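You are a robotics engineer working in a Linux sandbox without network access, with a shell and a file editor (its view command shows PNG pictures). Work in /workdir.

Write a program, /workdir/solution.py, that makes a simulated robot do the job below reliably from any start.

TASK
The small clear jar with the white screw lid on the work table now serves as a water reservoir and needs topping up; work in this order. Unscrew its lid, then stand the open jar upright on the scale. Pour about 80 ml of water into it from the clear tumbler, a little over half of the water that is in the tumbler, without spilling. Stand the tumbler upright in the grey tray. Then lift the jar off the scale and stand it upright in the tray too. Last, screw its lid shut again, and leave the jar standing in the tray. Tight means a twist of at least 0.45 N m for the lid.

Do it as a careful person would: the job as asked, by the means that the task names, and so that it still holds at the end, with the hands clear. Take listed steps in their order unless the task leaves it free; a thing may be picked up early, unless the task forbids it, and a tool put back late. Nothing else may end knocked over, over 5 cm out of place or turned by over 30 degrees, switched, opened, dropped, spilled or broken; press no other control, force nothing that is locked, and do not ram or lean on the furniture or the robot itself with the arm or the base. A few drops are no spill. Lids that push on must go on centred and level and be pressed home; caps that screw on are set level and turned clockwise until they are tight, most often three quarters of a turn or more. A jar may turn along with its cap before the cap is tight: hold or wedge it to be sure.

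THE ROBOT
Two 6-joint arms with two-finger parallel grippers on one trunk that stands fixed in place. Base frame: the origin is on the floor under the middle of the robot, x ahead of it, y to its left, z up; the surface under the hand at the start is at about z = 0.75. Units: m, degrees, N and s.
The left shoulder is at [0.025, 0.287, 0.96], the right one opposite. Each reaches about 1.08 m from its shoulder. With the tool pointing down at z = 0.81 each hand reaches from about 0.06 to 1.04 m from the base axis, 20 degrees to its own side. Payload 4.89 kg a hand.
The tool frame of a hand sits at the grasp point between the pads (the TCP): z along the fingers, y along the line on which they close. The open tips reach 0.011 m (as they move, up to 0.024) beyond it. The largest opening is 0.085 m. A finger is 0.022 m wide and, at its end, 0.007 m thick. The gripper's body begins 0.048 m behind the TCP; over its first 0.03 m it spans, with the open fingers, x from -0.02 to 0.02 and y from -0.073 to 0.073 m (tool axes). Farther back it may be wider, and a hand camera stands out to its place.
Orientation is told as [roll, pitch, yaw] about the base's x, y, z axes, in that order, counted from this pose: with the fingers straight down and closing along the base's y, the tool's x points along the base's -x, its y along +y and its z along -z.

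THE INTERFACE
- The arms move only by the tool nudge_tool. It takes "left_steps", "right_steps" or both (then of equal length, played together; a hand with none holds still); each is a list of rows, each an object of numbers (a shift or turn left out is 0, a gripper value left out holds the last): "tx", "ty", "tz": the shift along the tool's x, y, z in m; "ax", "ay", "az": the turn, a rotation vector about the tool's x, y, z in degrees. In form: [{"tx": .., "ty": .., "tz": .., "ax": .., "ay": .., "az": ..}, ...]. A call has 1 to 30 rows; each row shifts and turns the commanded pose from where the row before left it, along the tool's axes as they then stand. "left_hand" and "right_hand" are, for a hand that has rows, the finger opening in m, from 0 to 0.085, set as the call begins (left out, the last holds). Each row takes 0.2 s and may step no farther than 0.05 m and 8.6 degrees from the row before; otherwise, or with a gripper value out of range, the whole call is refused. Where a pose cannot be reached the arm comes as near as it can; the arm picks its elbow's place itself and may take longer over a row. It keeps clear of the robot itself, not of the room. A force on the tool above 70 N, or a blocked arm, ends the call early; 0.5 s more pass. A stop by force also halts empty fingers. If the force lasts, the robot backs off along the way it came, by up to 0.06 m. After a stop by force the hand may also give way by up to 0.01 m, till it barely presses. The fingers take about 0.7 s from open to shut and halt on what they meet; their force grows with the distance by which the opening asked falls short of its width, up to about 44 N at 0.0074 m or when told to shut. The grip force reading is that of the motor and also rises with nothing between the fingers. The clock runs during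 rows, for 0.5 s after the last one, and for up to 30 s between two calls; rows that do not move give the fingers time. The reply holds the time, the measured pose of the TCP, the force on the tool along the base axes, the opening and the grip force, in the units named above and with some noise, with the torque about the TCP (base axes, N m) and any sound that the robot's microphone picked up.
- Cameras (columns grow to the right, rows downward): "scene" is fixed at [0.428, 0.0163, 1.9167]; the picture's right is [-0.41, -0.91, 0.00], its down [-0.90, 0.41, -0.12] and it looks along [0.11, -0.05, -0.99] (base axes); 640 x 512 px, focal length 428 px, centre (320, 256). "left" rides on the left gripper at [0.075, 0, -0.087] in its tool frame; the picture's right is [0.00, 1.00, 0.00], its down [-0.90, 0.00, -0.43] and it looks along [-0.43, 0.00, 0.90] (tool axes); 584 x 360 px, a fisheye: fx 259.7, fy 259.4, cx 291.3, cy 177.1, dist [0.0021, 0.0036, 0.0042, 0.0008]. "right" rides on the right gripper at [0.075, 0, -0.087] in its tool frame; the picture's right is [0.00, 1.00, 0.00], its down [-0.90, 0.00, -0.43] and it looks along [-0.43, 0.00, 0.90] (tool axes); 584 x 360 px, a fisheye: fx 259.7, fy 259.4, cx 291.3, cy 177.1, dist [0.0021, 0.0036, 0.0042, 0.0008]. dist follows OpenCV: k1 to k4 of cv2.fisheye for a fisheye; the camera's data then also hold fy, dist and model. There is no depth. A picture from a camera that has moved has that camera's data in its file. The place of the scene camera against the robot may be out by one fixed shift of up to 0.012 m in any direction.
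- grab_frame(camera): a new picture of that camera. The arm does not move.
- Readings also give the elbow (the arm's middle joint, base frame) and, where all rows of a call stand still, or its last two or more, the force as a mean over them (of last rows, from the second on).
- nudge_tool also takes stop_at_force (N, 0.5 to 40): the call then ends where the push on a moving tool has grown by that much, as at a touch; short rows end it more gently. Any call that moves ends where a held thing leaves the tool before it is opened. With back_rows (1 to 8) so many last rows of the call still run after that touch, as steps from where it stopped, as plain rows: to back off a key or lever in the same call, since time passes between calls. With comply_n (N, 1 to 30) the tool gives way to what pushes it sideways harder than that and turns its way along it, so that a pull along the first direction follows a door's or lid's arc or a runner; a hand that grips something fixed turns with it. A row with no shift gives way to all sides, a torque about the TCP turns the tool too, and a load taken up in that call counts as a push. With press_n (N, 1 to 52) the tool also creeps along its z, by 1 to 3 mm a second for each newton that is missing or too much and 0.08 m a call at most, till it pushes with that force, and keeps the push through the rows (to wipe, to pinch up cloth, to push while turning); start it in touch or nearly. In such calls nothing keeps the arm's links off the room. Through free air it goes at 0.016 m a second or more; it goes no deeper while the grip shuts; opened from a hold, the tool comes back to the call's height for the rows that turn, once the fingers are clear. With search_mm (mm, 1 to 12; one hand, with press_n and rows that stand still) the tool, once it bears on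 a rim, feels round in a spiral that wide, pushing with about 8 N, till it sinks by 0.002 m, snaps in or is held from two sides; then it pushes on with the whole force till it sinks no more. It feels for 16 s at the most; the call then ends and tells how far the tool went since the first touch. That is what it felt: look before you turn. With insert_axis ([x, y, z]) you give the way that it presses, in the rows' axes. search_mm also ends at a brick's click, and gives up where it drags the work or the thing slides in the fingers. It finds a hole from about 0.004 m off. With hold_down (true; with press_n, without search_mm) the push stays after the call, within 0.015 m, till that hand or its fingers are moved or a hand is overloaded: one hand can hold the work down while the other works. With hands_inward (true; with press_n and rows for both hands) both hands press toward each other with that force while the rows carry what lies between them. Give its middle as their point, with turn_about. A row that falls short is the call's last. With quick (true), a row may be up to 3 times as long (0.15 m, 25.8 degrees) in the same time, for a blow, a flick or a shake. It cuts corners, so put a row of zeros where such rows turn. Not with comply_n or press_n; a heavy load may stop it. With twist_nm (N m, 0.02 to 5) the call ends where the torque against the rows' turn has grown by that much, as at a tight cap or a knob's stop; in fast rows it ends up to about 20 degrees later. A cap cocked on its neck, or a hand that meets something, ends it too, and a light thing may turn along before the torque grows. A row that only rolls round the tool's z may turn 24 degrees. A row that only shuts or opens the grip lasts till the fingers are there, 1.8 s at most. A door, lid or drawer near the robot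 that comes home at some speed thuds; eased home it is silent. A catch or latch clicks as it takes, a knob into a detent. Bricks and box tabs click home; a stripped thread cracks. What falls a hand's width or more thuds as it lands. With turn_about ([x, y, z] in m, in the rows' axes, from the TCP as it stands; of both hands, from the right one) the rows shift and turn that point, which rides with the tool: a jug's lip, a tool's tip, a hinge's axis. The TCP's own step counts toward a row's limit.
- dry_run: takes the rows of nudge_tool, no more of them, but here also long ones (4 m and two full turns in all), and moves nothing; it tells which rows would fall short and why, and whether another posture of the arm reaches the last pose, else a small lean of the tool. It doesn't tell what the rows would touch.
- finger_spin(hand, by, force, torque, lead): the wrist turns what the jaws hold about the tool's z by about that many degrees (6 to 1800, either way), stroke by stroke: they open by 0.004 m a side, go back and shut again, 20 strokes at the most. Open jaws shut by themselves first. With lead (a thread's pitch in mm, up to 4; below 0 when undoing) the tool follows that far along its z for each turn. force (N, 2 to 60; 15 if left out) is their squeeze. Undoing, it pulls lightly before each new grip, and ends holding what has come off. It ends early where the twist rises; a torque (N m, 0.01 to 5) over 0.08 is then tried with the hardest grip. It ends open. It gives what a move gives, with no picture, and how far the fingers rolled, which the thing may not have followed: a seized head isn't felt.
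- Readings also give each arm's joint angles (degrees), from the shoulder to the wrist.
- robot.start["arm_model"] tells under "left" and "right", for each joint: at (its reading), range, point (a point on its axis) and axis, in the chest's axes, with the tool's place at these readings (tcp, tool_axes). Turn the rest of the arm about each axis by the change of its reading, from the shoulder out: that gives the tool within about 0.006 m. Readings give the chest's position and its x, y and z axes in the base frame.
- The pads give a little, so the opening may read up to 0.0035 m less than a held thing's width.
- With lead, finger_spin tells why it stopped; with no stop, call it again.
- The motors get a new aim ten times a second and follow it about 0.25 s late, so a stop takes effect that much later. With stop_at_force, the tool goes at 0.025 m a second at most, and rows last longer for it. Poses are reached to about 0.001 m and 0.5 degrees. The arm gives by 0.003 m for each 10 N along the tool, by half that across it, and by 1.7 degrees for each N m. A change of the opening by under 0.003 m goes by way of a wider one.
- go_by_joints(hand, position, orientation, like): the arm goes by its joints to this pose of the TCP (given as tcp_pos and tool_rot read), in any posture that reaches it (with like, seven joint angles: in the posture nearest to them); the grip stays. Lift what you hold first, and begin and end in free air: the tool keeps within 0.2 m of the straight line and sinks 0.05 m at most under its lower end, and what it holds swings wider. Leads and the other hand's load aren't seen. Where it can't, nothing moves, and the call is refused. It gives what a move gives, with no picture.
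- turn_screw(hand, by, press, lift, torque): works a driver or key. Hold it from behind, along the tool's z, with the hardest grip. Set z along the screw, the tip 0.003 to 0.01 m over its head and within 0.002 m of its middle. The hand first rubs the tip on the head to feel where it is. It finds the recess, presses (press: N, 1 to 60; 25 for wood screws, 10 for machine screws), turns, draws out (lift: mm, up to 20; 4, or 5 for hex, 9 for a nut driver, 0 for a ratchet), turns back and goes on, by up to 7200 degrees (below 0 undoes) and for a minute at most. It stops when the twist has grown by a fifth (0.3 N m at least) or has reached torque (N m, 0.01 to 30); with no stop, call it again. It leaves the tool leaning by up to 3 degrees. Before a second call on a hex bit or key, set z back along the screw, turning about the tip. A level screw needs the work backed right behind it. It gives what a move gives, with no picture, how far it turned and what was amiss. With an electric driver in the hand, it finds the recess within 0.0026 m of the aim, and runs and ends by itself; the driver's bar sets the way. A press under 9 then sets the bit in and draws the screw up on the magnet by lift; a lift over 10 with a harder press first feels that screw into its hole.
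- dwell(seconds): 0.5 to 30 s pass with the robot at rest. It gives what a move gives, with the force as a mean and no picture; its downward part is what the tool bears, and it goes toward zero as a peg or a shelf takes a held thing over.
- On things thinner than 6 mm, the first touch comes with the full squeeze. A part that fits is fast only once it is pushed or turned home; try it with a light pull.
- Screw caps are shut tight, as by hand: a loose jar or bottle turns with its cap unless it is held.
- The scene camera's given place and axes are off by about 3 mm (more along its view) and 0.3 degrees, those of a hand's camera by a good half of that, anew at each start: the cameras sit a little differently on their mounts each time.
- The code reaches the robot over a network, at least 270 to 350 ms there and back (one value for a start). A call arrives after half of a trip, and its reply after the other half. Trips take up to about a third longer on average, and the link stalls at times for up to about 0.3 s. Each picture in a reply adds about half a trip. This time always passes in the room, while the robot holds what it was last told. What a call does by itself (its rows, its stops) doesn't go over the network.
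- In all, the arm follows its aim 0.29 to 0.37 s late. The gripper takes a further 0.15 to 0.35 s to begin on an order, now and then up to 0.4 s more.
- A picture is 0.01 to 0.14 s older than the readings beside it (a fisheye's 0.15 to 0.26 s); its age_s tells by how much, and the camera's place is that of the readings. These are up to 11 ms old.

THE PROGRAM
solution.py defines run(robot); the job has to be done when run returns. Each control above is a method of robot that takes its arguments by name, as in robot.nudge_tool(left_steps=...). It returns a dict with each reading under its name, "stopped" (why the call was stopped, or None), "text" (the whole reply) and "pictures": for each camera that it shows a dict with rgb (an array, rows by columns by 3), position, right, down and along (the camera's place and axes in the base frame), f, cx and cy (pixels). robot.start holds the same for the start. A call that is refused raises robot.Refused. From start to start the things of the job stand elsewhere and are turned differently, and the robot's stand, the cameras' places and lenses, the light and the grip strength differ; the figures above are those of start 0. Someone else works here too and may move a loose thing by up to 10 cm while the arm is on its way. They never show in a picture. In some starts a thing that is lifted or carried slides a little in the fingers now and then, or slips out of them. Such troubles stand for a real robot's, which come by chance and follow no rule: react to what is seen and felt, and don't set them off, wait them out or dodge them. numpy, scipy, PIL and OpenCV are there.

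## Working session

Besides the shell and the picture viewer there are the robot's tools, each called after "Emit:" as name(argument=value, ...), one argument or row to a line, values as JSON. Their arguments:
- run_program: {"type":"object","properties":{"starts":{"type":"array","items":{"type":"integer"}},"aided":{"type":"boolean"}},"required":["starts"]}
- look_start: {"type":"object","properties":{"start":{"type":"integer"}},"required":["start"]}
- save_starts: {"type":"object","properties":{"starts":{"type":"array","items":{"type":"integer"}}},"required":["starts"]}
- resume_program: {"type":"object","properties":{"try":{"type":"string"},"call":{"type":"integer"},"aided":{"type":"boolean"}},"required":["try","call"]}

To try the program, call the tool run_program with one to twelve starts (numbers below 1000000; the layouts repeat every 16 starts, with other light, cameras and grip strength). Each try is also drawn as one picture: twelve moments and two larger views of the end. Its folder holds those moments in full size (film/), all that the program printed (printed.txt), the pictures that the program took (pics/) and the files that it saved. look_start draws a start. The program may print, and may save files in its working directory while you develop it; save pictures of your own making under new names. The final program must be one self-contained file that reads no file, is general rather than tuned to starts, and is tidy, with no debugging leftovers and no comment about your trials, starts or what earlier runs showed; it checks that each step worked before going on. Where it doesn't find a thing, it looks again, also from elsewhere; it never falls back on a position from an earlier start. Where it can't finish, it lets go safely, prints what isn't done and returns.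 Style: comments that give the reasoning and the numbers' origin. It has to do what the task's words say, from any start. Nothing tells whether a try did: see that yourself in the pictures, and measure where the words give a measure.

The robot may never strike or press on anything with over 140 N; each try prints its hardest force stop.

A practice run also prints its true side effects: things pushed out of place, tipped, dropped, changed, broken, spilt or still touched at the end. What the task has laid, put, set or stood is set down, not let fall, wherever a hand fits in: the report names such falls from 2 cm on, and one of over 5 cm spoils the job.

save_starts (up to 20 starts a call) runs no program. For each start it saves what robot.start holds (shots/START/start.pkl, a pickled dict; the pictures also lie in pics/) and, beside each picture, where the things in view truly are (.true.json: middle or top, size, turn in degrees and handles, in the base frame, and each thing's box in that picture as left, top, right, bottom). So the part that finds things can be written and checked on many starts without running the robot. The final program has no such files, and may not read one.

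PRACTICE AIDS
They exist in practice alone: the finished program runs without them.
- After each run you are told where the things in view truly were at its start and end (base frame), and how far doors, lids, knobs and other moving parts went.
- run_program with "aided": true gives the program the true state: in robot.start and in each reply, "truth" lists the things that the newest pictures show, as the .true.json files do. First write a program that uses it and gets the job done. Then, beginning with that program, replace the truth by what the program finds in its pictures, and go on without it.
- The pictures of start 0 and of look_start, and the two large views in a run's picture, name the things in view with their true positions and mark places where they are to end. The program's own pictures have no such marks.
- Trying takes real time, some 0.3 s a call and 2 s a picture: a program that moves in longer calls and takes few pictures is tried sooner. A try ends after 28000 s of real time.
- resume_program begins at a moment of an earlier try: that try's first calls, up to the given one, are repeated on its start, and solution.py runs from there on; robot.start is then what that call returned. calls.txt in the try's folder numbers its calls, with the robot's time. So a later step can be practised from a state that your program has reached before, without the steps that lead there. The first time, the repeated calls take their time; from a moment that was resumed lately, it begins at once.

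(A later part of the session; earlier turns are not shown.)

View /workdir/dev/m0.png

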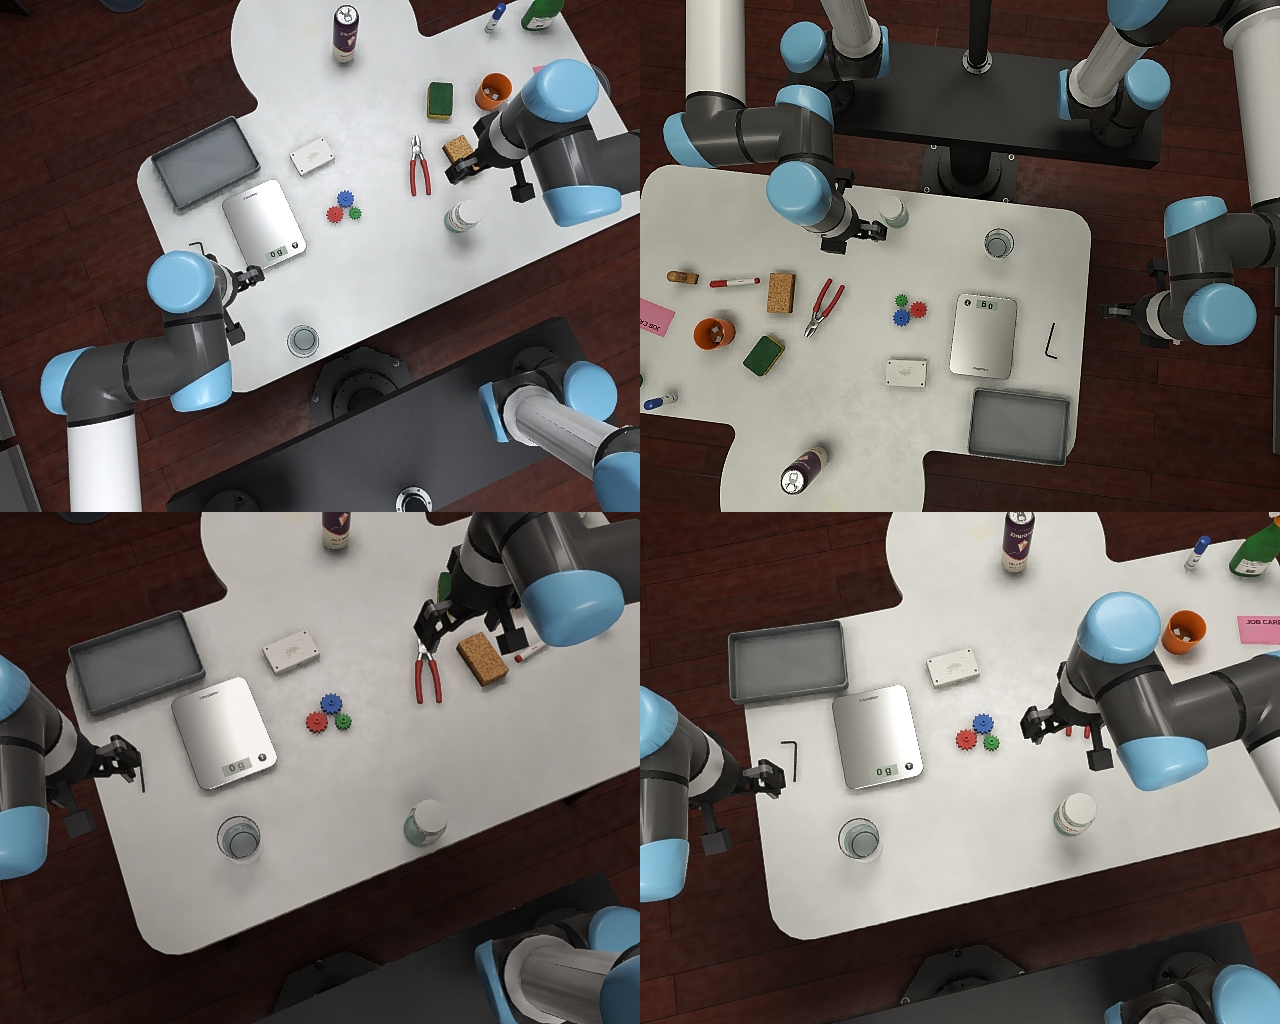

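View /workdir/dev/m1.png

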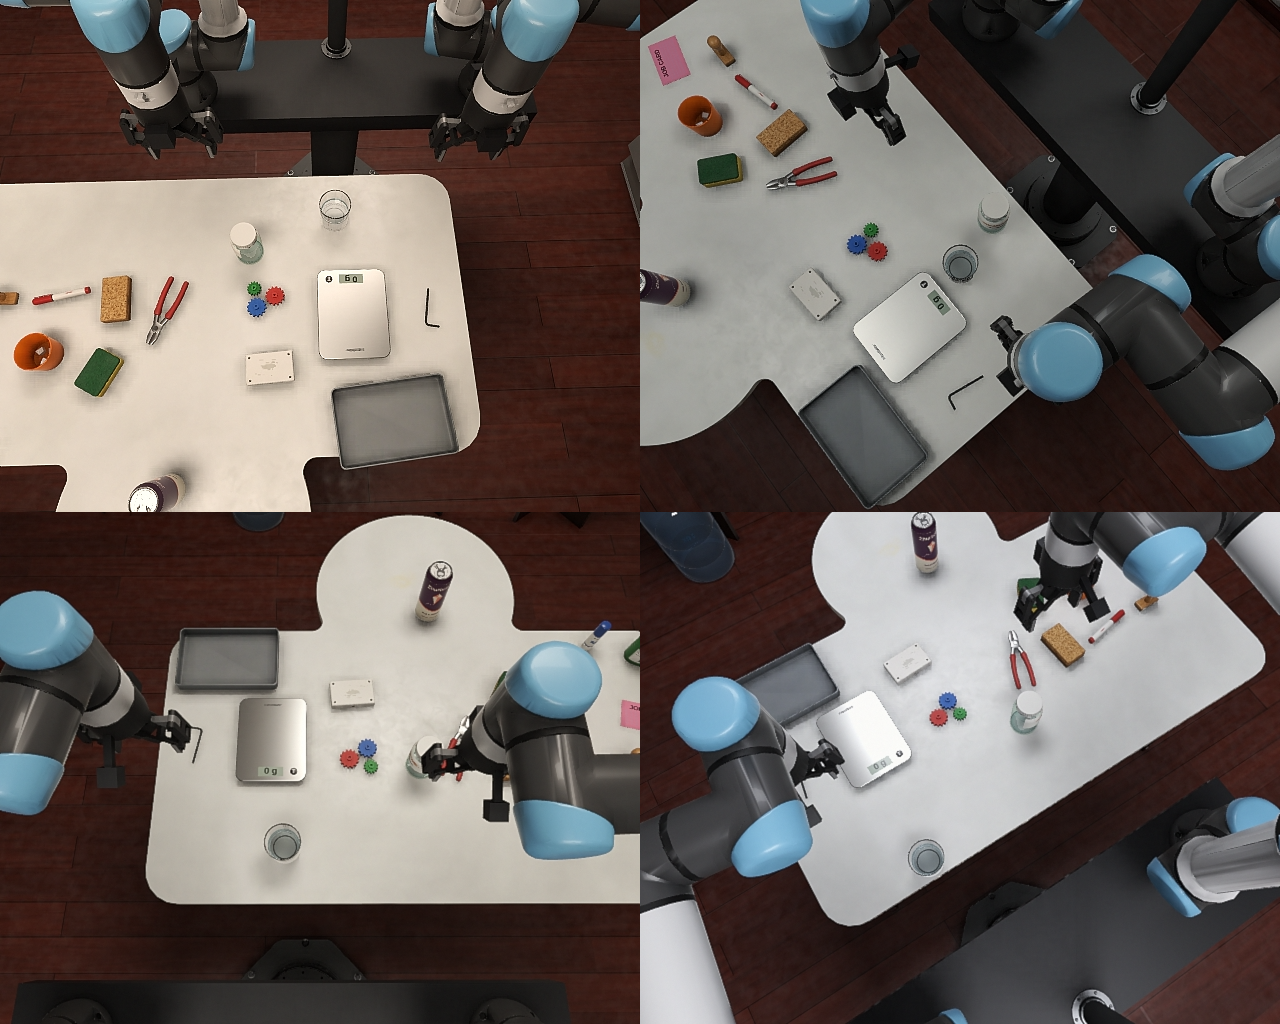

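View /workdir/dev/m2.png

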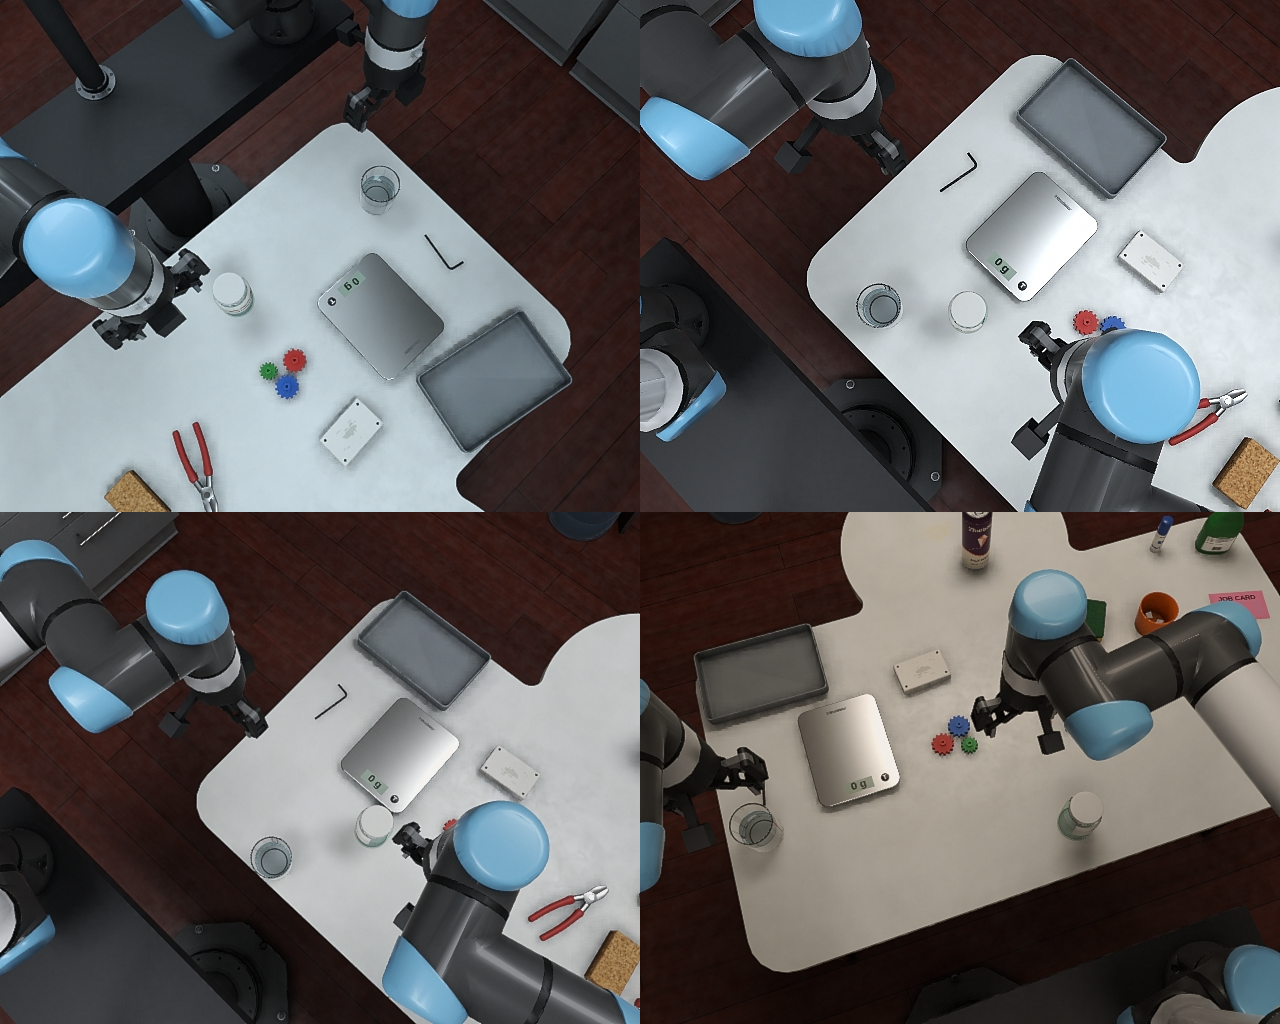

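View /workdir/dev/m3.png

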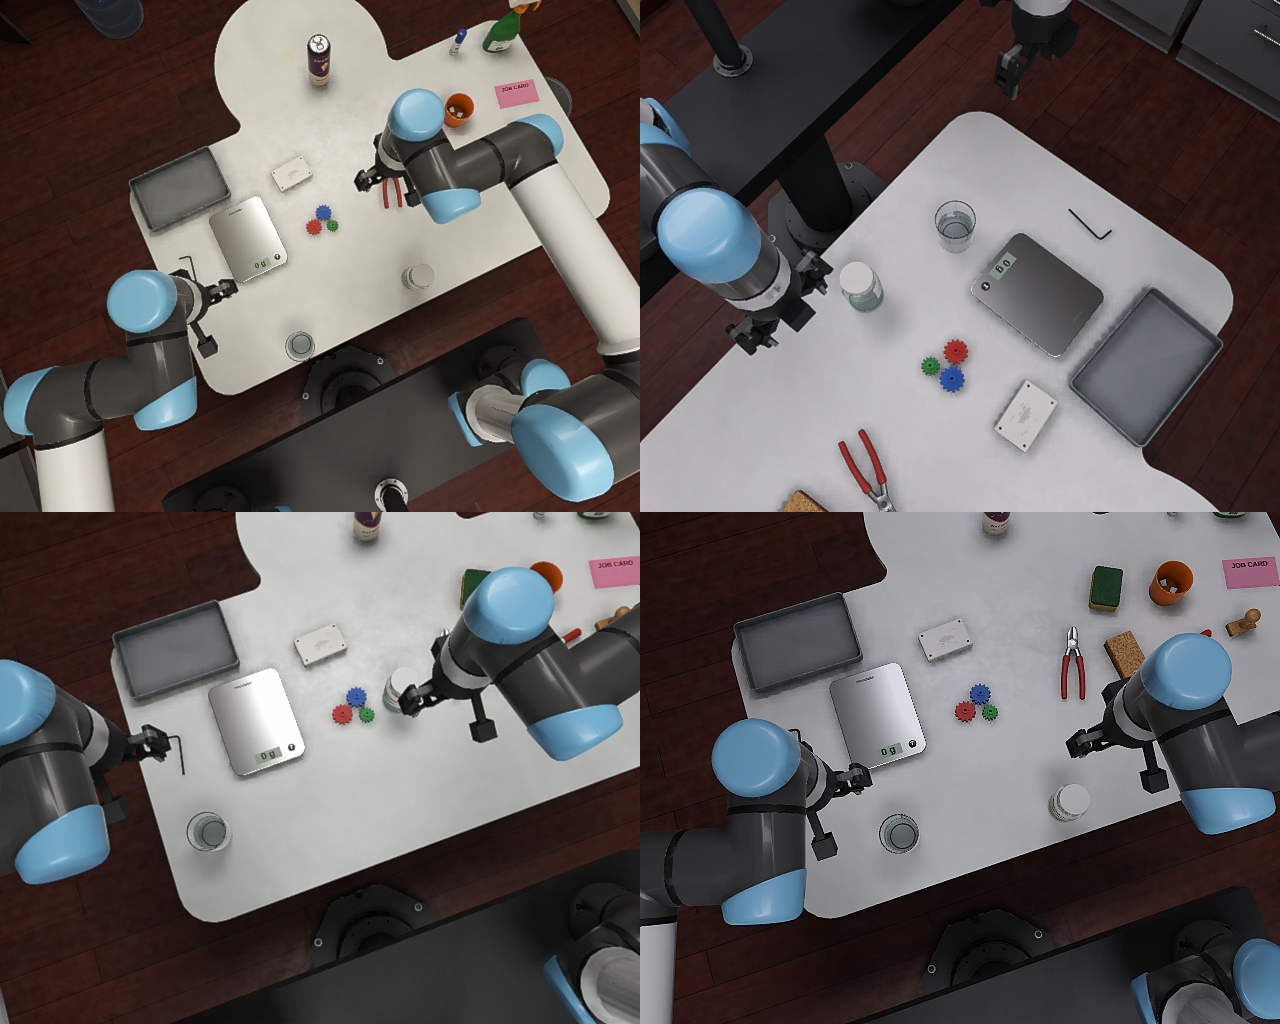

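```bash
cd /workdir; cat > dev/kin.py <<'E'
import numpy as np
from scipy.spatial.transform import Rotation as Rot
R0=np.diag([-1.,1.,-1.])
A2,A3,D4,D5,D6=0.425,0.392,0.134,0.1,0.242
LIM=np.array([[-170,170],[-95,112],[2,164],[-66,273],[-170,170],[-175,175]],float)
def rpy2R(r): return Rot.from_euler('xyz',r,degrees=True).as_matrix()@R0
def R2rpy(R): return Rot.from_matrix(R@R0).as_euler('xyz',degrees=True)
def tool(az,e,up=True):
    """tool pointing at azimuth az, e deg below level; camera on top (up) or underneath"""
    a,e=np.radians([az,e]); z=np.array([np.cos(e)*np.cos(a),np.cos(e)*np.sin(a),-np.sin(e)])
    x=np.array([np.sin(e)*np.cos(a),np.sin(e)*np.sin(a),np.cos(e)])*(1 if up else -1)
    return np.stack([x,np.cross(z,x),z],1)
BASE=np.array([0.06,-0.42,0.96])
def fk(hand,q):
    M=np.array([1,1 if hand=='right' else -1,1.])
    q1,q2,q4,q5,q6,q7=np.radians(q)
    u=np.array([np.cos(q1),np.sin(q1),0]);n=np.array([-np.sin(q1),np.cos(q1),0]);Z=np.array([0,0,1.])
    el=BASE+A2*(np.sin(q2)*u+np.cos(q2)*Z)
    w1=el+A3*(np.sin(q2+q4)*u+np.cos(q2+q4)*Z)
    ph=q2+q4-q5; d=np.cos(ph)*u-np.sin(ph)*Z; dn=-np.sin(ph)*u-np.cos(ph)*Z
    w2=w1+D4*n; w3=w2+D5*d
    z=np.cos(q6)*n+np.sin(q6)*dn
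    x=-d*np.cos(q7)+np.cross(z,-d)*np.sin(q7)
    p=w3+D6*z
    x,z=x*M,z*M
    return p*M,np.stack([x,np.cross(z,x),z],1),dict(sh=BASE*M,el=el*M,w1=w1*M,w2=w2*M,w3=w3*M,n=n*M,d=d*M)
def ik(hand,p,R,flip):
    M=np.array([1,1 if hand=='right' else -1,1.])
    x,z=R[:,0]*M,R[:,2]*M
    w=p*M-D6*z-BASE; r=np.hypot(w[0],w[1])
    if r<D4+1e-3: return None
    q1=np.arctan2(w[1],w[0])-np.arcsin(D4/r)
    u=np.array([np.cos(q1),np.sin(q1),0]);n=np.array([-np.sin(q1),np.cos(q1),0]);Z=np.array([0,0,1.])
    s=-1 if flip else 1
    q6=s*np.arccos(np.clip(z@n,-1,1))
    ph=np.arctan2(-s*(z@u),-s*z[2]); d=np.cos(ph)*u-np.sin(ph)*Z
    v=w-D5*d; a,b=v@u,v[2]
    c=(a*a+b*b-A2*A2-A3*A3)/(2*A2*A3)
    if abs(c)>1: return None
    q4=np.arccos(c); q2=np.arctan2(a,b)-np.arctan2(A3*np.sin(q4),A2+A3*np.cos(q4))
    q5=(np.degrees(q2+q4-ph)+76.5)%360-76.5
    q7=np.arctan2(x@np.cross(z,-d),x@-d)
    return np.array([*np.degrees([q1,q2,q4]),q5,*np.degrees([q6,q7])])
if __name__=='__main__':
    import pickle
    for i in range(3):
        s=pickle.load(open(f'shots/{i}/start.pkl','rb'))
        for h in ('left','right'):
            q=np.delete(s[h+'_joint angles'],2); p,R,_=fk(h,q)
            print(h,np.round(p-s[h+'_tcp_pos'],4),np.round(R2rpy(R),2),np.round(ik(h,p,R,False)-q,3))
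E
python3 dev/kin.py
cat > dev/rect.py <<'E'
import pickle,sys,cv2,numpy as np
def project(pic,P):
    d=P-np.asarray(pic['position']); x=d@np.asarray(pic['right']);y=d@np.asarray(pic['down']);z=d@np.asarray(pic['along'])
    if pic.get('model')=='fisheye':
        r=np.hypot(x,y)+1e-9; t=np.arctan2(r,z); k=pic['dist']; td=t*(1+k[0]*t**2+k[1]*t**4+k[2]*t**6+k[3]*t**8)
        return np.stack([pic['cx']+pic['f']*td*x/r,pic['cy']+pic['fy']*td*y/r],-1)
    return np.stack([pic['cx']+pic['f']*x/z,pic['cy']+pic['f']*y/z],-1)
def ray(pic,u,v):
    if pic.get('model')=='fisheye':
        a,b=(u-pic['cx'])/pic['f'],(v-pic['cy'])/pic['fy']; td=np.hypot(a,b)+1e-9; t=td;k=pic['dist']
        for _ in range(8): t=td/(1+k[0]*t**2+k[1]*t**4+k[2]*t**6+k[3]*t**8)
        d=np.array([a/td*np.sin(t),b/td*np.sin(t),np.cos(t)])
    else: d=np.array([(u-pic['cx'])/pic['f'],(v-pic['cy'])/pic['f'],1])
    d=d[0]*np.asarray(pic['right'])+d[1]*np.asarray(pic['down'])+d[2]*np.asarray(pic['along'])
    return d/np.linalg.norm(d)
def onz(pic,u,v,z):
    d=ray(pic,u,v);o=np.asarray(pic['position']);return o+d*(z-o[2])/d[2]
E
python3 -c "
import sys;sys.path.insert(0,'dev')
from rect import *
p={i:pickle.load(open(f'shots/{i}/start.pkl','rb'))['pictures']['scene'] for i in (0,1,4,6)}
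for z in (0.70,0.75,0.8,0.83):
  print(z,onz(p[0],566,317,z).round(3),onz(p[0],166,499,z).round(3),'|',onz(p[1],1158-640,165,z).round(3),'|',onz(p[6],566,984-512,z).round(3),onz(p[6],18,982-512,z).round(3),'| pole',onz(p[0],414,502,z).round(3),onz(p[1],977-640,60,z).round(3),onz(p[4],337,48,z).round(3))
"
```

```text
left [ 0.0004  0.0002 -0.0001] [-0.  0.  0.] [ 0.  0. -0.  0.  0.  0.]
right [ 0.      0.0001 -0.0003] [ 0.  0. -0.] [ 0. -0.  0.  0.  0.  0.]
left [-0.0004  0.0004  0.0002] [-0.  0.  0.] [0. 0. 0. 0. 0. 0.]
right [ 0.0002 -0.0005  0.    ] [0. 0. 0.] [-0. -0.  0.  0.  0. -0.]
left [-0.0003  0.0003  0.0002] [-0.  0.  0.] [ 0. -0.  0.  0.  0.  0.]
right [ 0.0001 -0.0001  0.0001] [0. 0. 0.] [ 0.  0. -0. -0.  0.  0.]
0.7 [ 0.121 -0.605  0.7  ] [0.137 0.6   0.7  ] | [0.135 0.606 0.7  ] | [ 0.144 -0.599  0.7  ] [0.153 0.619 0.7  ] | pole [-0.143 -0.001  0.7  ] [-0.154  0.004  0.7  ] [-0.172  0.004  0.7  ]
0.75 [ 0.134 -0.579  0.75 ] [0.149 0.576 0.75 ] | [0.156 0.583 0.75 ] | [ 0.149 -0.575  0.75 ] [0.158 0.589 0.75 ] | pole [-0.12 -0.    0.75] [-0.122  0.006  0.75 ] [-0.122  0.     0.75 ]
0.8 [ 0.146 -0.554  0.8  ] [0.161 0.552 0.8  ] | [0.177 0.561 0.8  ] | [ 0.155 -0.551  0.8  ] [0.164 0.56  0.8  ] | pole [-0.096  0.     0.8  ] [-0.089  0.007  0.8  ] [-0.072 -0.003  0.8  ]
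0.83 [ 0.154 -0.538  0.83 ] [0.168 0.538 0.83 ] | [0.19  0.547 0.83 ] | [ 0.159 -0.537  0.83 ] [0.167 0.542 0.83 ] | pole [-0.082  0.001  0.83 ] [-0.069  0.008  0.83 ] [-0.043 -0.005  0.83 ]
```

```bash
cd /workdir; cat > dev/x_lib.py <<'E'
import time, pickle
class Bot:
    def __init__(s,robot): s.r=robot; s.last=robot.start; s.n=0
    def up(s,rep):
        s.last={**s.last,**rep}; return rep
    def pose(s,h): return np.array(s.last[h+'_tcp_pos']),rpy2R(s.last[h+'_tool_rot'])
    def q(s,h): return np.delete(s.last[h+'_joint angles'],2)
    def rows(s,p0,Ra,p1,Rb,v=0.04,w=7.):
        rv=Rot.from_matrix(Rb@Ra.T).as_rotvec()
        n=max(1,int(np.ceil(max(np.linalg.norm(p1-p0)/v,np.degrees(np.linalg.norm(rv))/w))))
        out=[];R=Ra
        for i in range(n):
            t=R.T@(p1-p0)/n; a=np.degrees(R.T@rv/n)
            out.append(dict(zip(('tx','ty','tz','ax','ay','az'),map(float,(*t,*a)))))
            R=Rot.from_rotvec(rv/n).as_matrix()@R
        return out
    def move(s,h,p,R=None,v=0.04,w=7.,width=None,**kw):
        p0,Ra=s.pose(h); R=Ra if R is None else R
        rows=s.rows(p0,Ra,np.array(p,float),R,v,w)
        if width is not None: kw[h+'_hand']=width
        for i in range(0,len(rows),30):
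            rep=s.up(s.r.nudge_tool(**{h+'_steps':rows[i:i+30]},**kw))
            if rep['stopped']: break
        p1,R1=s.pose(h)
        print('move',h,'t',rep['time'],'err',np.round(p1-p,4),round(np.degrees(Rot.from_matrix(R1@R.T).magnitude()),2),'q',s.q(h),'F',rep[h+'_contact_force'],'T',rep[h+'_ft_torque'],'w',rep[h+'_width'],rep[h+'_grip_force'],rep['stopped'],list(rep.get('pictures',{})))
        return rep
    def joints(s,h,p,R,flip):
        q=ik(h,np.array(p),R,flip); print('want',q)
        rep=s.up(s.r.go_by_joints(hand=h,position=list(map(float,p)),orientation=list(map(float,R2rpy(R))),like=list(map(float,np.insert(q,2,0)))))
        print('joints',h,rep['time'],s.pose(h)[0],s.q(h),rep['stopped']); return rep
    def snap(s,c,name):
        rep=s.r.grab_frame(camera=c); s.up(rep)
        pickle.dump((rep['pictures'][c],rep.get('truth')),open(name+'.pkl','wb')); return rep
E
cat > dev/x1.py <<'E'
def run(robot):
    b=Bot(robot)
    T={t['name']:t for t in robot.start['truth']} if isinstance(robot.start['truth'],list) else robot.start['truth']
    print(T)
    tum=np.array(T['tumbler']['centre']); jar=np.array(T['silica gel jar']['centre'])
    rep=b.move('left',[0.62,0.06,0.88]); print(rep['text']); print(rep.keys())
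    rep=b.snap('left','scale_top'); print(rep['text']); print(rep.keys())
    b.move('left',[0.85,0.2,0.95]); b.snap('left','tray_top')
    b.move('left',[0.45,0.084,0.95]); 
    b.move('left',[0.385,0.084,0.9]); b.snap('left','tum_top')
    b.move('left',[0.5,0.25,1.05])
    b.move('right',[jar[0],jar[1],0.93]); b.snap('right','jar_top')
    b.move('right',[0.55,-0.35,1.05])
    rep=robot.dry_run(right_steps=[{'tx':-0.2},{'tx':-0.2},{'tx':-0.2}]); print(rep)
    b.joints('right',[0.62,-0.2,1.0],tool(20,15),True)
    b.snap('scene','s1')
    b.move('right',[0.60,-0.08,0.86],tool(50,15)); b.snap('right','scale_side')
    b.move('right',[0.82,0.02,0.86],tool(35,10)); b.snap('right','tray_side')
    b.move('right',[0.62,-0.2,1.0],tool(20,15))
    b.joints('left',[0.5,0.2,1.0],tool(-60,15),True)
    b.move('left',[0.40,0.18,0.95],tool(-100,15)); 
    b.move('left',[0.40,0.18,0.83],tool(-100,15)); b.snap('left','tum_side'); b.snap('scene','s2');b.snap('right','r2')
    b.move('left',[0.40,0.18,1.0],tool(-100,15)); 
    b.move('right',[0.55,-0.35,1.1],tool(0,30))
    b.move('left',[0.45,-0.3,0.95],tool(-70,15)); 
    b.move('left',[0.47,-0.33,0.83],tool(-70,15)); b.snap('left','jar_side'); b.snap('scene','s3')
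E
cat dev/kin.py | sed '/^if __name__/,$d' > solution.py; cat dev/x_lib.py dev/x1.py >> solution.py
```

```text
(no output)
```

Emit:
run_program(
  starts=[0],
  aided=true,
)

```text
start 0: the program ran to its end; ended at 50 s after 31 calls; force stops 0; side effects: none; picture: runs/002_start0/film.png
truly, at the start (base frame, m): silica gel jar middle [0.506, -0.427, 0.809], turned 172.0 degrees; kitchen scale pan top [0.728, 0.06, 0.768], turned -90.0 degrees; tumbler middle [0.385, 0.084, 0.796], turned 74.0 degrees; print tray top [0.937, 0.137, 0.753], turned -86.0 degrees; lid middle [0.506, -0.427, 0.864], turned 172.0 degrees; kitchen scale tare button middle [0.624, 0.005, 0.769], slid to -0.0 (shut 0.0, open 0.002); kitchen scale middle [0.71, 0.06, 0.759], turned -90.0 degrees; hex key middle [0.7, 0.26, 0.752], turned -10.0 degrees; pliers middle [0.688, -0.407, 0.758], turned -20.0 degrees; sanding block middle [0.66, -0.52, 0.765], turned 5.0 degrees; printed gear middle [0.64, -0.182, 0.759], turned -56.0 degrees
truly, at the end (base frame, m): silica gel jar middle [0.506, -0.427, 0.809], turned 172.0 degrees; kitchen scale pan top [0.728, 0.06, 0.768], turned -90.0 degrees; print tray top [0.937, 0.137, 0.753], turned -86.0 degrees; lid middle [0.506, -0.427, 0.864], turned 172.0 degrees; pliers middle [0.688, -0.407, 0.758], turned -20.0 degrees; printed gear middle [0.64, -0.182, 0.759], turned -56.0 degrees; sanding block middle [0.66, -0.52, 0.765], turned 5.0 degrees; printed gear middle [0.688, -0.175, 0.759], turned -73.0 degrees; printed gear middle [0.66, -0.13, 0.759], turned -90.0 degrees; kitchen scale tare button middle [0.624, 0.005, 0.769], slid to -0.0 (shut 0.0, open 0.002); marker pen middle [0.645, -0.66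, 0.759], turned -78.0 degrees; printed block middle [0.835, -0.14, 0.761], turned -86.0 degrees; sponge middle [0.835, -0.535, 0.766]
truly, parts that move: kitchen scale tare button slides from 0 (shut) to 2 (open) mm: -0 at the start, -0 to -0 on the way, -0 at the end
'size': [0.048, 0.047, 0.018], 'yaw': -90.0, 'tilt': 0, 'foot_top_z': [0.75, 0.768]}, {'name': 'kitchen scale tare button', 'centre': [0.624, 0.005, 0.769], 'handles': [[0.624, 0.005, 0.771]], 'moves': 'slides', 'axis': [0.0, 0.0, -1.0], 'now': -0.0, 'shut_open': [0.0, 0.002]}, {'name': 'kitchen scale', 'centre': [0.71, 0.06, 0.759], 'size': [0.17, 0.22, 0.018], 'yaw': -90.0, 'tilt': 0, 'foot_top_z': [0.75, 0.768]}, {'name': 'marker pen', 'centre': [0.645, -0.66, 0.759], 'size': [0.135, 0.02, 0.018], 'yaw': -78.0, 'tilt': 0, 'foot_top_z': [0.75, 0.768]}, {'name': 'sponge', 'centre': [0.835, -0.535, 0.766], 'corners': [[0.889, -0.53, 0.753], [0.809, -0.488, 0.753], [0.781, -0.54, 0.767], [0.861, -0.582, 0.779]], 'top_z': 0.782}], 'pictures': {}}
want [  1.01508996   6.47799193 118.27229659  18.92952534 -71.68541414
  -5.08832888]
joints right 22.5 [ 0.6199 -0.1999  0.9998] [  0.9   6.5 118.5  19.3 -71.3  -4.9] None
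move right t 25.1 err [-0.0009 -0.001  -0.001 ] 0.55 q [  4.   28.7 115.6  33.3 -46.4 -15.1] F [0.7, 0.6, 0.3] T [-0.01, -0.01, 0.0] w 0.0849 0.0 None []
move right t 28.1 err [-0.0007  0.0008 -0.0011] 0.58 q [ 16.1  50.5  75.3  24.9 -71.1  -3.4] F [-0.3, 0.4, -0.1] T [0.05, 0.02, 0.03] w 0.0849 0.0 None []
move right t 31.4 err [-0.0011  0.0012 -0.0002] 0.23 q [  1.4   6.4 118.4  19.2 -72.2  -4.9] F [0.1, 0.9, 0.2] T [0.01, 0.03, 0.01] w 0.0849 0.1 None []
want [-21.35092199  12.4317049  119.79675853 -18.4689093  -17.26519821
 -59.55657048]
joints left 35.0 [0.5    0.1996 1.    ] [-21.3  12.3 119.9 -17.9 -17.2 -59.2] None
move left t 36.9 err [0.0488 0.0094 0.0244] 19.92 q [ -22.5   31.2  121.5  -66.1  -19.7 -130.4] F [0.2, 0.4, -0.7] T [0.02, -0.03, 0.0] w 0.0852 0.0 None []
move left t 38.4 err [0.0374 0.0052 0.107 ] 15.31 q [ -21.7   37.9  121.5  -66.8  -22.3 -138.4] F [0.4, 0.4, -0.2] T [-0.01, -0.01, -0.02] w 0.0852 0.0 None []
move left t 41.1 err [ 0.037   0.0045 -0.063 ] 15.21 q [ -21.6   37.8  121.5  -66.7  -22.3 -138.1] F [0.1, 0.8, -1.3] T [0.01, 0.01, 0.03] w 0.0852 0.0 None []
move right t 43.1 err [ 0.0015 -0.0005  0.    ] 0.31 q [-13.8 -10.4 110.8 -20.5 -77.9  -7.1] F [-0.1, -0.8, -0.4] T [0.02, 0.0, 0.0] w 0.0849 0.1 None []
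move left t 46.8 err [-0.0028  0.0025 -0.0001] 0.37 q [ 45.   36.9  82.4  13.2 -65.6  -6.7] F [0.1, -0.3, 0.0] T [0.03, -0.01, -0.02] w 0.0852 0.0 None []
move left t 48.6 err [ 0.0008 -0.0002 -0.0012] 0.24 q [ 45.7  50.8  77.1  21.4 -66.6  -6.9] F [-0.3, 0.1, -0.4] T [-0.01, 0.0, -0.03] w 0.0852 0.0 None []
```

```bash
cd /workdir; ls runs/002_start0 runs/002_start0/*/ | head -80; cut -c1-900 runs/002_start0/printed.txt | sed -n 2,75p; cat runs/002_start0/calls.txt | cut -c1-150 | head -12
```

```text
runs/002_start0:
calls.txt
film
film.png
jar_side.pkl
jar_top.pkl
pics
printed.txt
r2.pkl
s1.pkl
s2.pkl
s3.pkl
scale_side.pkl
scale_top.pkl
solution.py
tray_side.pkl
tray_top.pkl
tum_side.pkl
tum_top.pkl

runs/002_start0/film/:
00_0s.png
01_5s.png
02_11s.png
03_18s.png
04_23s.png
05_28s.png
06_28s.png
07_35s.png
08_39s.png
09_47s.png
10_49s.png
11_50s.png

runs/002_start0/pics/:
000_left.json
000_left.png
000_right.json
000_right.png
000_scene.json
000_scene.png
002_left.json
002_left.png
005_left.json
005_left.png
008_left.json
008_left.png
012_right.json
012_right.png
017_scene.json
017_scene.png
019_right.json
019_right.png
022_right.json
022_right.png
028_left.json
028_left.png
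029_scene.json
029_scene.png
030_right.json
030_right.png
036_left.json
036_left.png
037_scene.json
037_scene.png
move left t 2.3 err [-0.0011  0.0003  0.0004] 0.14 q [ 21.1  30.6  90.6 121.1  90.   21.1] F [0.3, 0.0, -0.2] T [-0.03, 0.02, 0.02] w 0.0852 0.1 None []
time: 2.3
left_tcp_pos: [0.6189, 0.0603, 0.8804]
left_tool_rot: [0.1, 0.1, 0.0]
left_contact_force: [0.3, 0.0, -0.2]
left_ft_torque: [-0.03, 0.02, 0.02]
left_width: 0.0852
left_grip_force: 0.1
left_joint angles: [21.1, 30.6, 0.0, 90.6, 121.1, 90.0, 21.1]
left_elbow: [0.2574, 0.3357, 1.3245]
right_tcp_pos: [0.5551, -0.3562, 1.1493]
right_tool_rot: [0.0, 0.0, 0.0]
right_contact_force: [-0.3, -0.5, -0.6]
right_ft_torque: [-0.01, -0.02, 0.0]
right_width: 0.0849
right_grip_force: 0.2
right_joint angles: [-8.2, -1.5, 0.0, 90.6, 89.1, 90.0, -8.2]
right_elbow: [0.0492, -0.4085, 1.3822]
left joints allow a turn about the tool's z of: [190.0, -150.0]
chest position: [0.0003, -0.0001, 0.96]
chest axes: [[1.0, -0.0001, -0.0001], [0.0001, 1.0, 0.0001], [0.0001, -0.0001, 1.0]]
dict_keys(['stopped', 'text', 'time', 'left_tcp_pos', 'left_tool_rot', 'left_contact_force', 'left_ft_torque', 'left_width', 'left_grip_force', 'left_joint angles', 'left_elbow', 'right_tcp_pos', 'right_tool_rot', 'right_contact_force', 'right_ft_torque', 'right_width', 'right_grip_force', 'right_joint angles', 'right_elbow', "left joints allow a turn about the tool's z of", 'chest position', 'chest axes', 'truth', 'pictures'])
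taken
dict_keys(['stopped', 'text', 'taken', 'truth', 'pictures'])
move left t 5.2 err [ 0.0014 -0.0004  0.0025] 0.2 q [ 6.1 49.1 47.3 96.3 89.9  6.1] F [-0.1, -0.5, -0.3] T [-0.01, 0.04, -0.02] w 0.0852 0.0 None []
move left t 9.0 err [-0.0012 -0.0015 -0.0043] 0.32 q [ 25.9   7.6 112.1 119.8  90.1  25.9] F [-0.2, 0.2, 0.4] T [0.02, -0.04, 0.0] w 0.0852 0.1 None []
move left t 10.4 err [0.0005 0.0016 0.0025] 0.1 q [ 29.1   4.9 122.7 127.7  90.   29.1] F [0.4, -0.2, -0.6] T [-0.01, 0.01, -0.01] w 0.0852 0.1 None []
move left t 13.3 err [ 0.001   0.0007 -0.0024] 0.14 q [  4.4  -3.8 107.7 103.9  89.9   4.5] F [0.2, -0.1, -0.4] T [0.0, 0.0, 0.01] w 0.0852 0.1 None []
move right t 15.5 err [-0.0014 -0.0014 -0.0018] 0.1 q [-18.7  -0.6 123.8 123.2  89.9 -18.7] F [-0.2, -0.4, -0.3] T [-0.03, -0.01, 0.0] w 0.0849 0.0 None []
move right t 17.8 err [-0.0002  0.0006  0.0005] 0.2 q [ -7.5  -0.6 104.3 103.7  90.1  -7.5] F [-0.2, 0.1, 0.5] T [0.0, -0.03, -0.05] w 0.0849 0.1 None []
{'stopped': None, 'text': 'right hand would fall short: row 2, 3 (row 2: joint 3 at its end (1 is at the shoulder); short by 0.036 m and 0.0 degrees; no clear posture reaches the last pose from here)', 'right hand would fall short': 'row 2, 3 (row 2: joint 3 at its end (1 is at the shoulder); short by 0.036 m and 0.0 degrees; no clear posture reaches the last pose from here)', 'truth': [{'name': 'silica gel jar', 'centre': [0.506, -0.427, 0.809], 'size': [0.072, 0.072, 0.118], 'yaw': 172.0, 'tilt': 0, 'foot_top_z': [0.75, 0.868]}, {'name': 'kitchen scale pan', 'top': [0.728, 0.06, 0.768], 'size': [0.146, 0.14], 'yaw': -90.0}, {'name': 'tumbler', 'centre': [0.385, 0.084, 0.796], 'size': [0.08, 0.078, 0.092], 'yaw': 74.0, 'tilt': 0, 'foot_top_z': [0.75, 0.842]}, {'name': 'print tray', 'top': [0.937, 0.137, 0.753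], 'size': [0.244, 0.154], 'yaw': -86.0}, {'name': 'lid', 'centre': [0.506, -0.
want [  1.01508996   6.47799193 118.27229659  18.92952534 -71.68541414
  -5.08832888]
joints right 22.5 [ 0.6199 -0.1999  0.9998] [  0.9   6.5 118.5  19.3 -71.3  -4.9] None
move right t 25.1 err [-0.0009 -0.001  -0.001 ] 0.55 q [  4.   28.7 115.6  33.3 -46.4 -15.1] F [0.7, 0.6, 0.3] T [-0.01, -0.01, 0.0] w 0.0849 0.0 None []
move right t 28.1 err [-0.0007  0.0008 -0.0011] 0.58 q [ 16.1  50.5  75.3  24.9 -71.1  -3.4] F [-0.3, 0.4, -0.1] T [0.05, 0.02, 0.03] w 0.0849 0.0 None []
move right t 31.4 err [-0.0011  0.0012 -0.0002] 0.23 q [  1.4   6.4 118.4  19.2 -72.2  -4.9] F [0.1, 0.9, 0.2] T [0.01, 0.03, 0.01] w 0.0849 0.1 None []
want [-21.35092199  12.4317049  119.79675853 -18.4689093  -17.26519821
 -59.55657048]
joints left 35.0 [0.5    0.1996 1.    ] [-21.3  12.3 119.9 -17.9 -17.2 -59.2] None
move left t 36.9 err [0.0488 0.0094 0.0244] 19.92 q [ -22.5   31.2  121.5  -66.1  -19.7 -130.4] F [0.2, 0.4, -0.7] T [0.02, -0.03, 0.0] w 0.0852 0.0 None []
move left t 38.4 err [0.0374 0.0052 0.107 ] 15.31 q [ -21.7   37.9  121.5  -66.8  -22.3 -138.4] F [0.4, 0.4, -0.2] T [-0.01, -0.01, -0.02] w 0.0852 0.0 None []
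move left t 41.1 err [ 0.037   0.0045 -0.063 ] 15.21 q [ -21.6   37.8  121.5  -66.7  -22.3 -138.1] F [0.1, 0.8, -1.3] T [0.01, 0.01, 0.03] w 0.0852 0.0 None []
move right t 43.1 err [ 0.0015 -0.0005  0.    ] 0.31 q [-13.8 -10.4 110.8 -20.5 -77.9  -7.1] F [-0.1, -0.8, -0.4] T [0.02, 0.0, 0.0] w 0.0849 0.1 None []
move left t 46.8 err [-0.0028  0.0025 -0.0001] 0.37 q [ 45.   36.9  82.4  13.2 -65.6  -6.7] F [0.1, -0.3, 0.0] T [0.03, -0.01, -0.02] w 0.0852 0.0 None []
move left t 48.6 err [ 0.0008 -0.0002 -0.0012] 0.24 q [ 45.7  50.8  77.1  21.4 -66.6  -6.9] F [-0.3, 0.1, -0.4] T [-0.01, 0.0, -0.03] w 0.0852 0.0 None []
1 2.3 s nudge_tool
2 2.6 s grab_frame
3 5.2 s nudge_tool
4 5.6 s grab_frame
5 9.0 s nudge_tool
6 10.4 s nudge_tool
7 10.7 s grab_frame
8 13.3 s nudge_tool
9 15.5 s nudge_tool
10 15.8 s grab_frame
11 17.8 s nudge_tool
12 18.1 s dry_run
```

```bash
cd /workdir; cat > dev/mont.py <<'E'
import sys
from PIL import Image
# mont.py out cols scale files...
out,cols,sc=sys.argv[1],int(sys.argv[2]),float(sys.argv[3]); fs=sys.argv[4:]
ims=[Image.open(f).convert('RGB') for f in fs]
ims=[i.resize((int(i.width*sc),int(i.height*sc)),Image.LANCZOS) for i in ims]
w=max(i.width for i in ims);h=max(i.height for i in ims)
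M=Image.new('RGB',(w*cols,h*((len(ims)+cols-1)//cols)))
for k,i in enumerate(ims): M.paste(i,((k%cols)*w,(k//cols)*h))
M.save(out)
E
p=runs/002_start0/pics; python3 dev/mont.py dev/a.png 2 1.3 $p/002_left.png $p/005_left.png $p/008_left.png $p/012_right.png $p/019_right.png $p/022_right.png; python3 dev/mont.py dev/b.png 2 1.3 $p/028_left.png $p/030_right.png $p/036_left.png $p/037_scene.png
```

```text
(no output)
```

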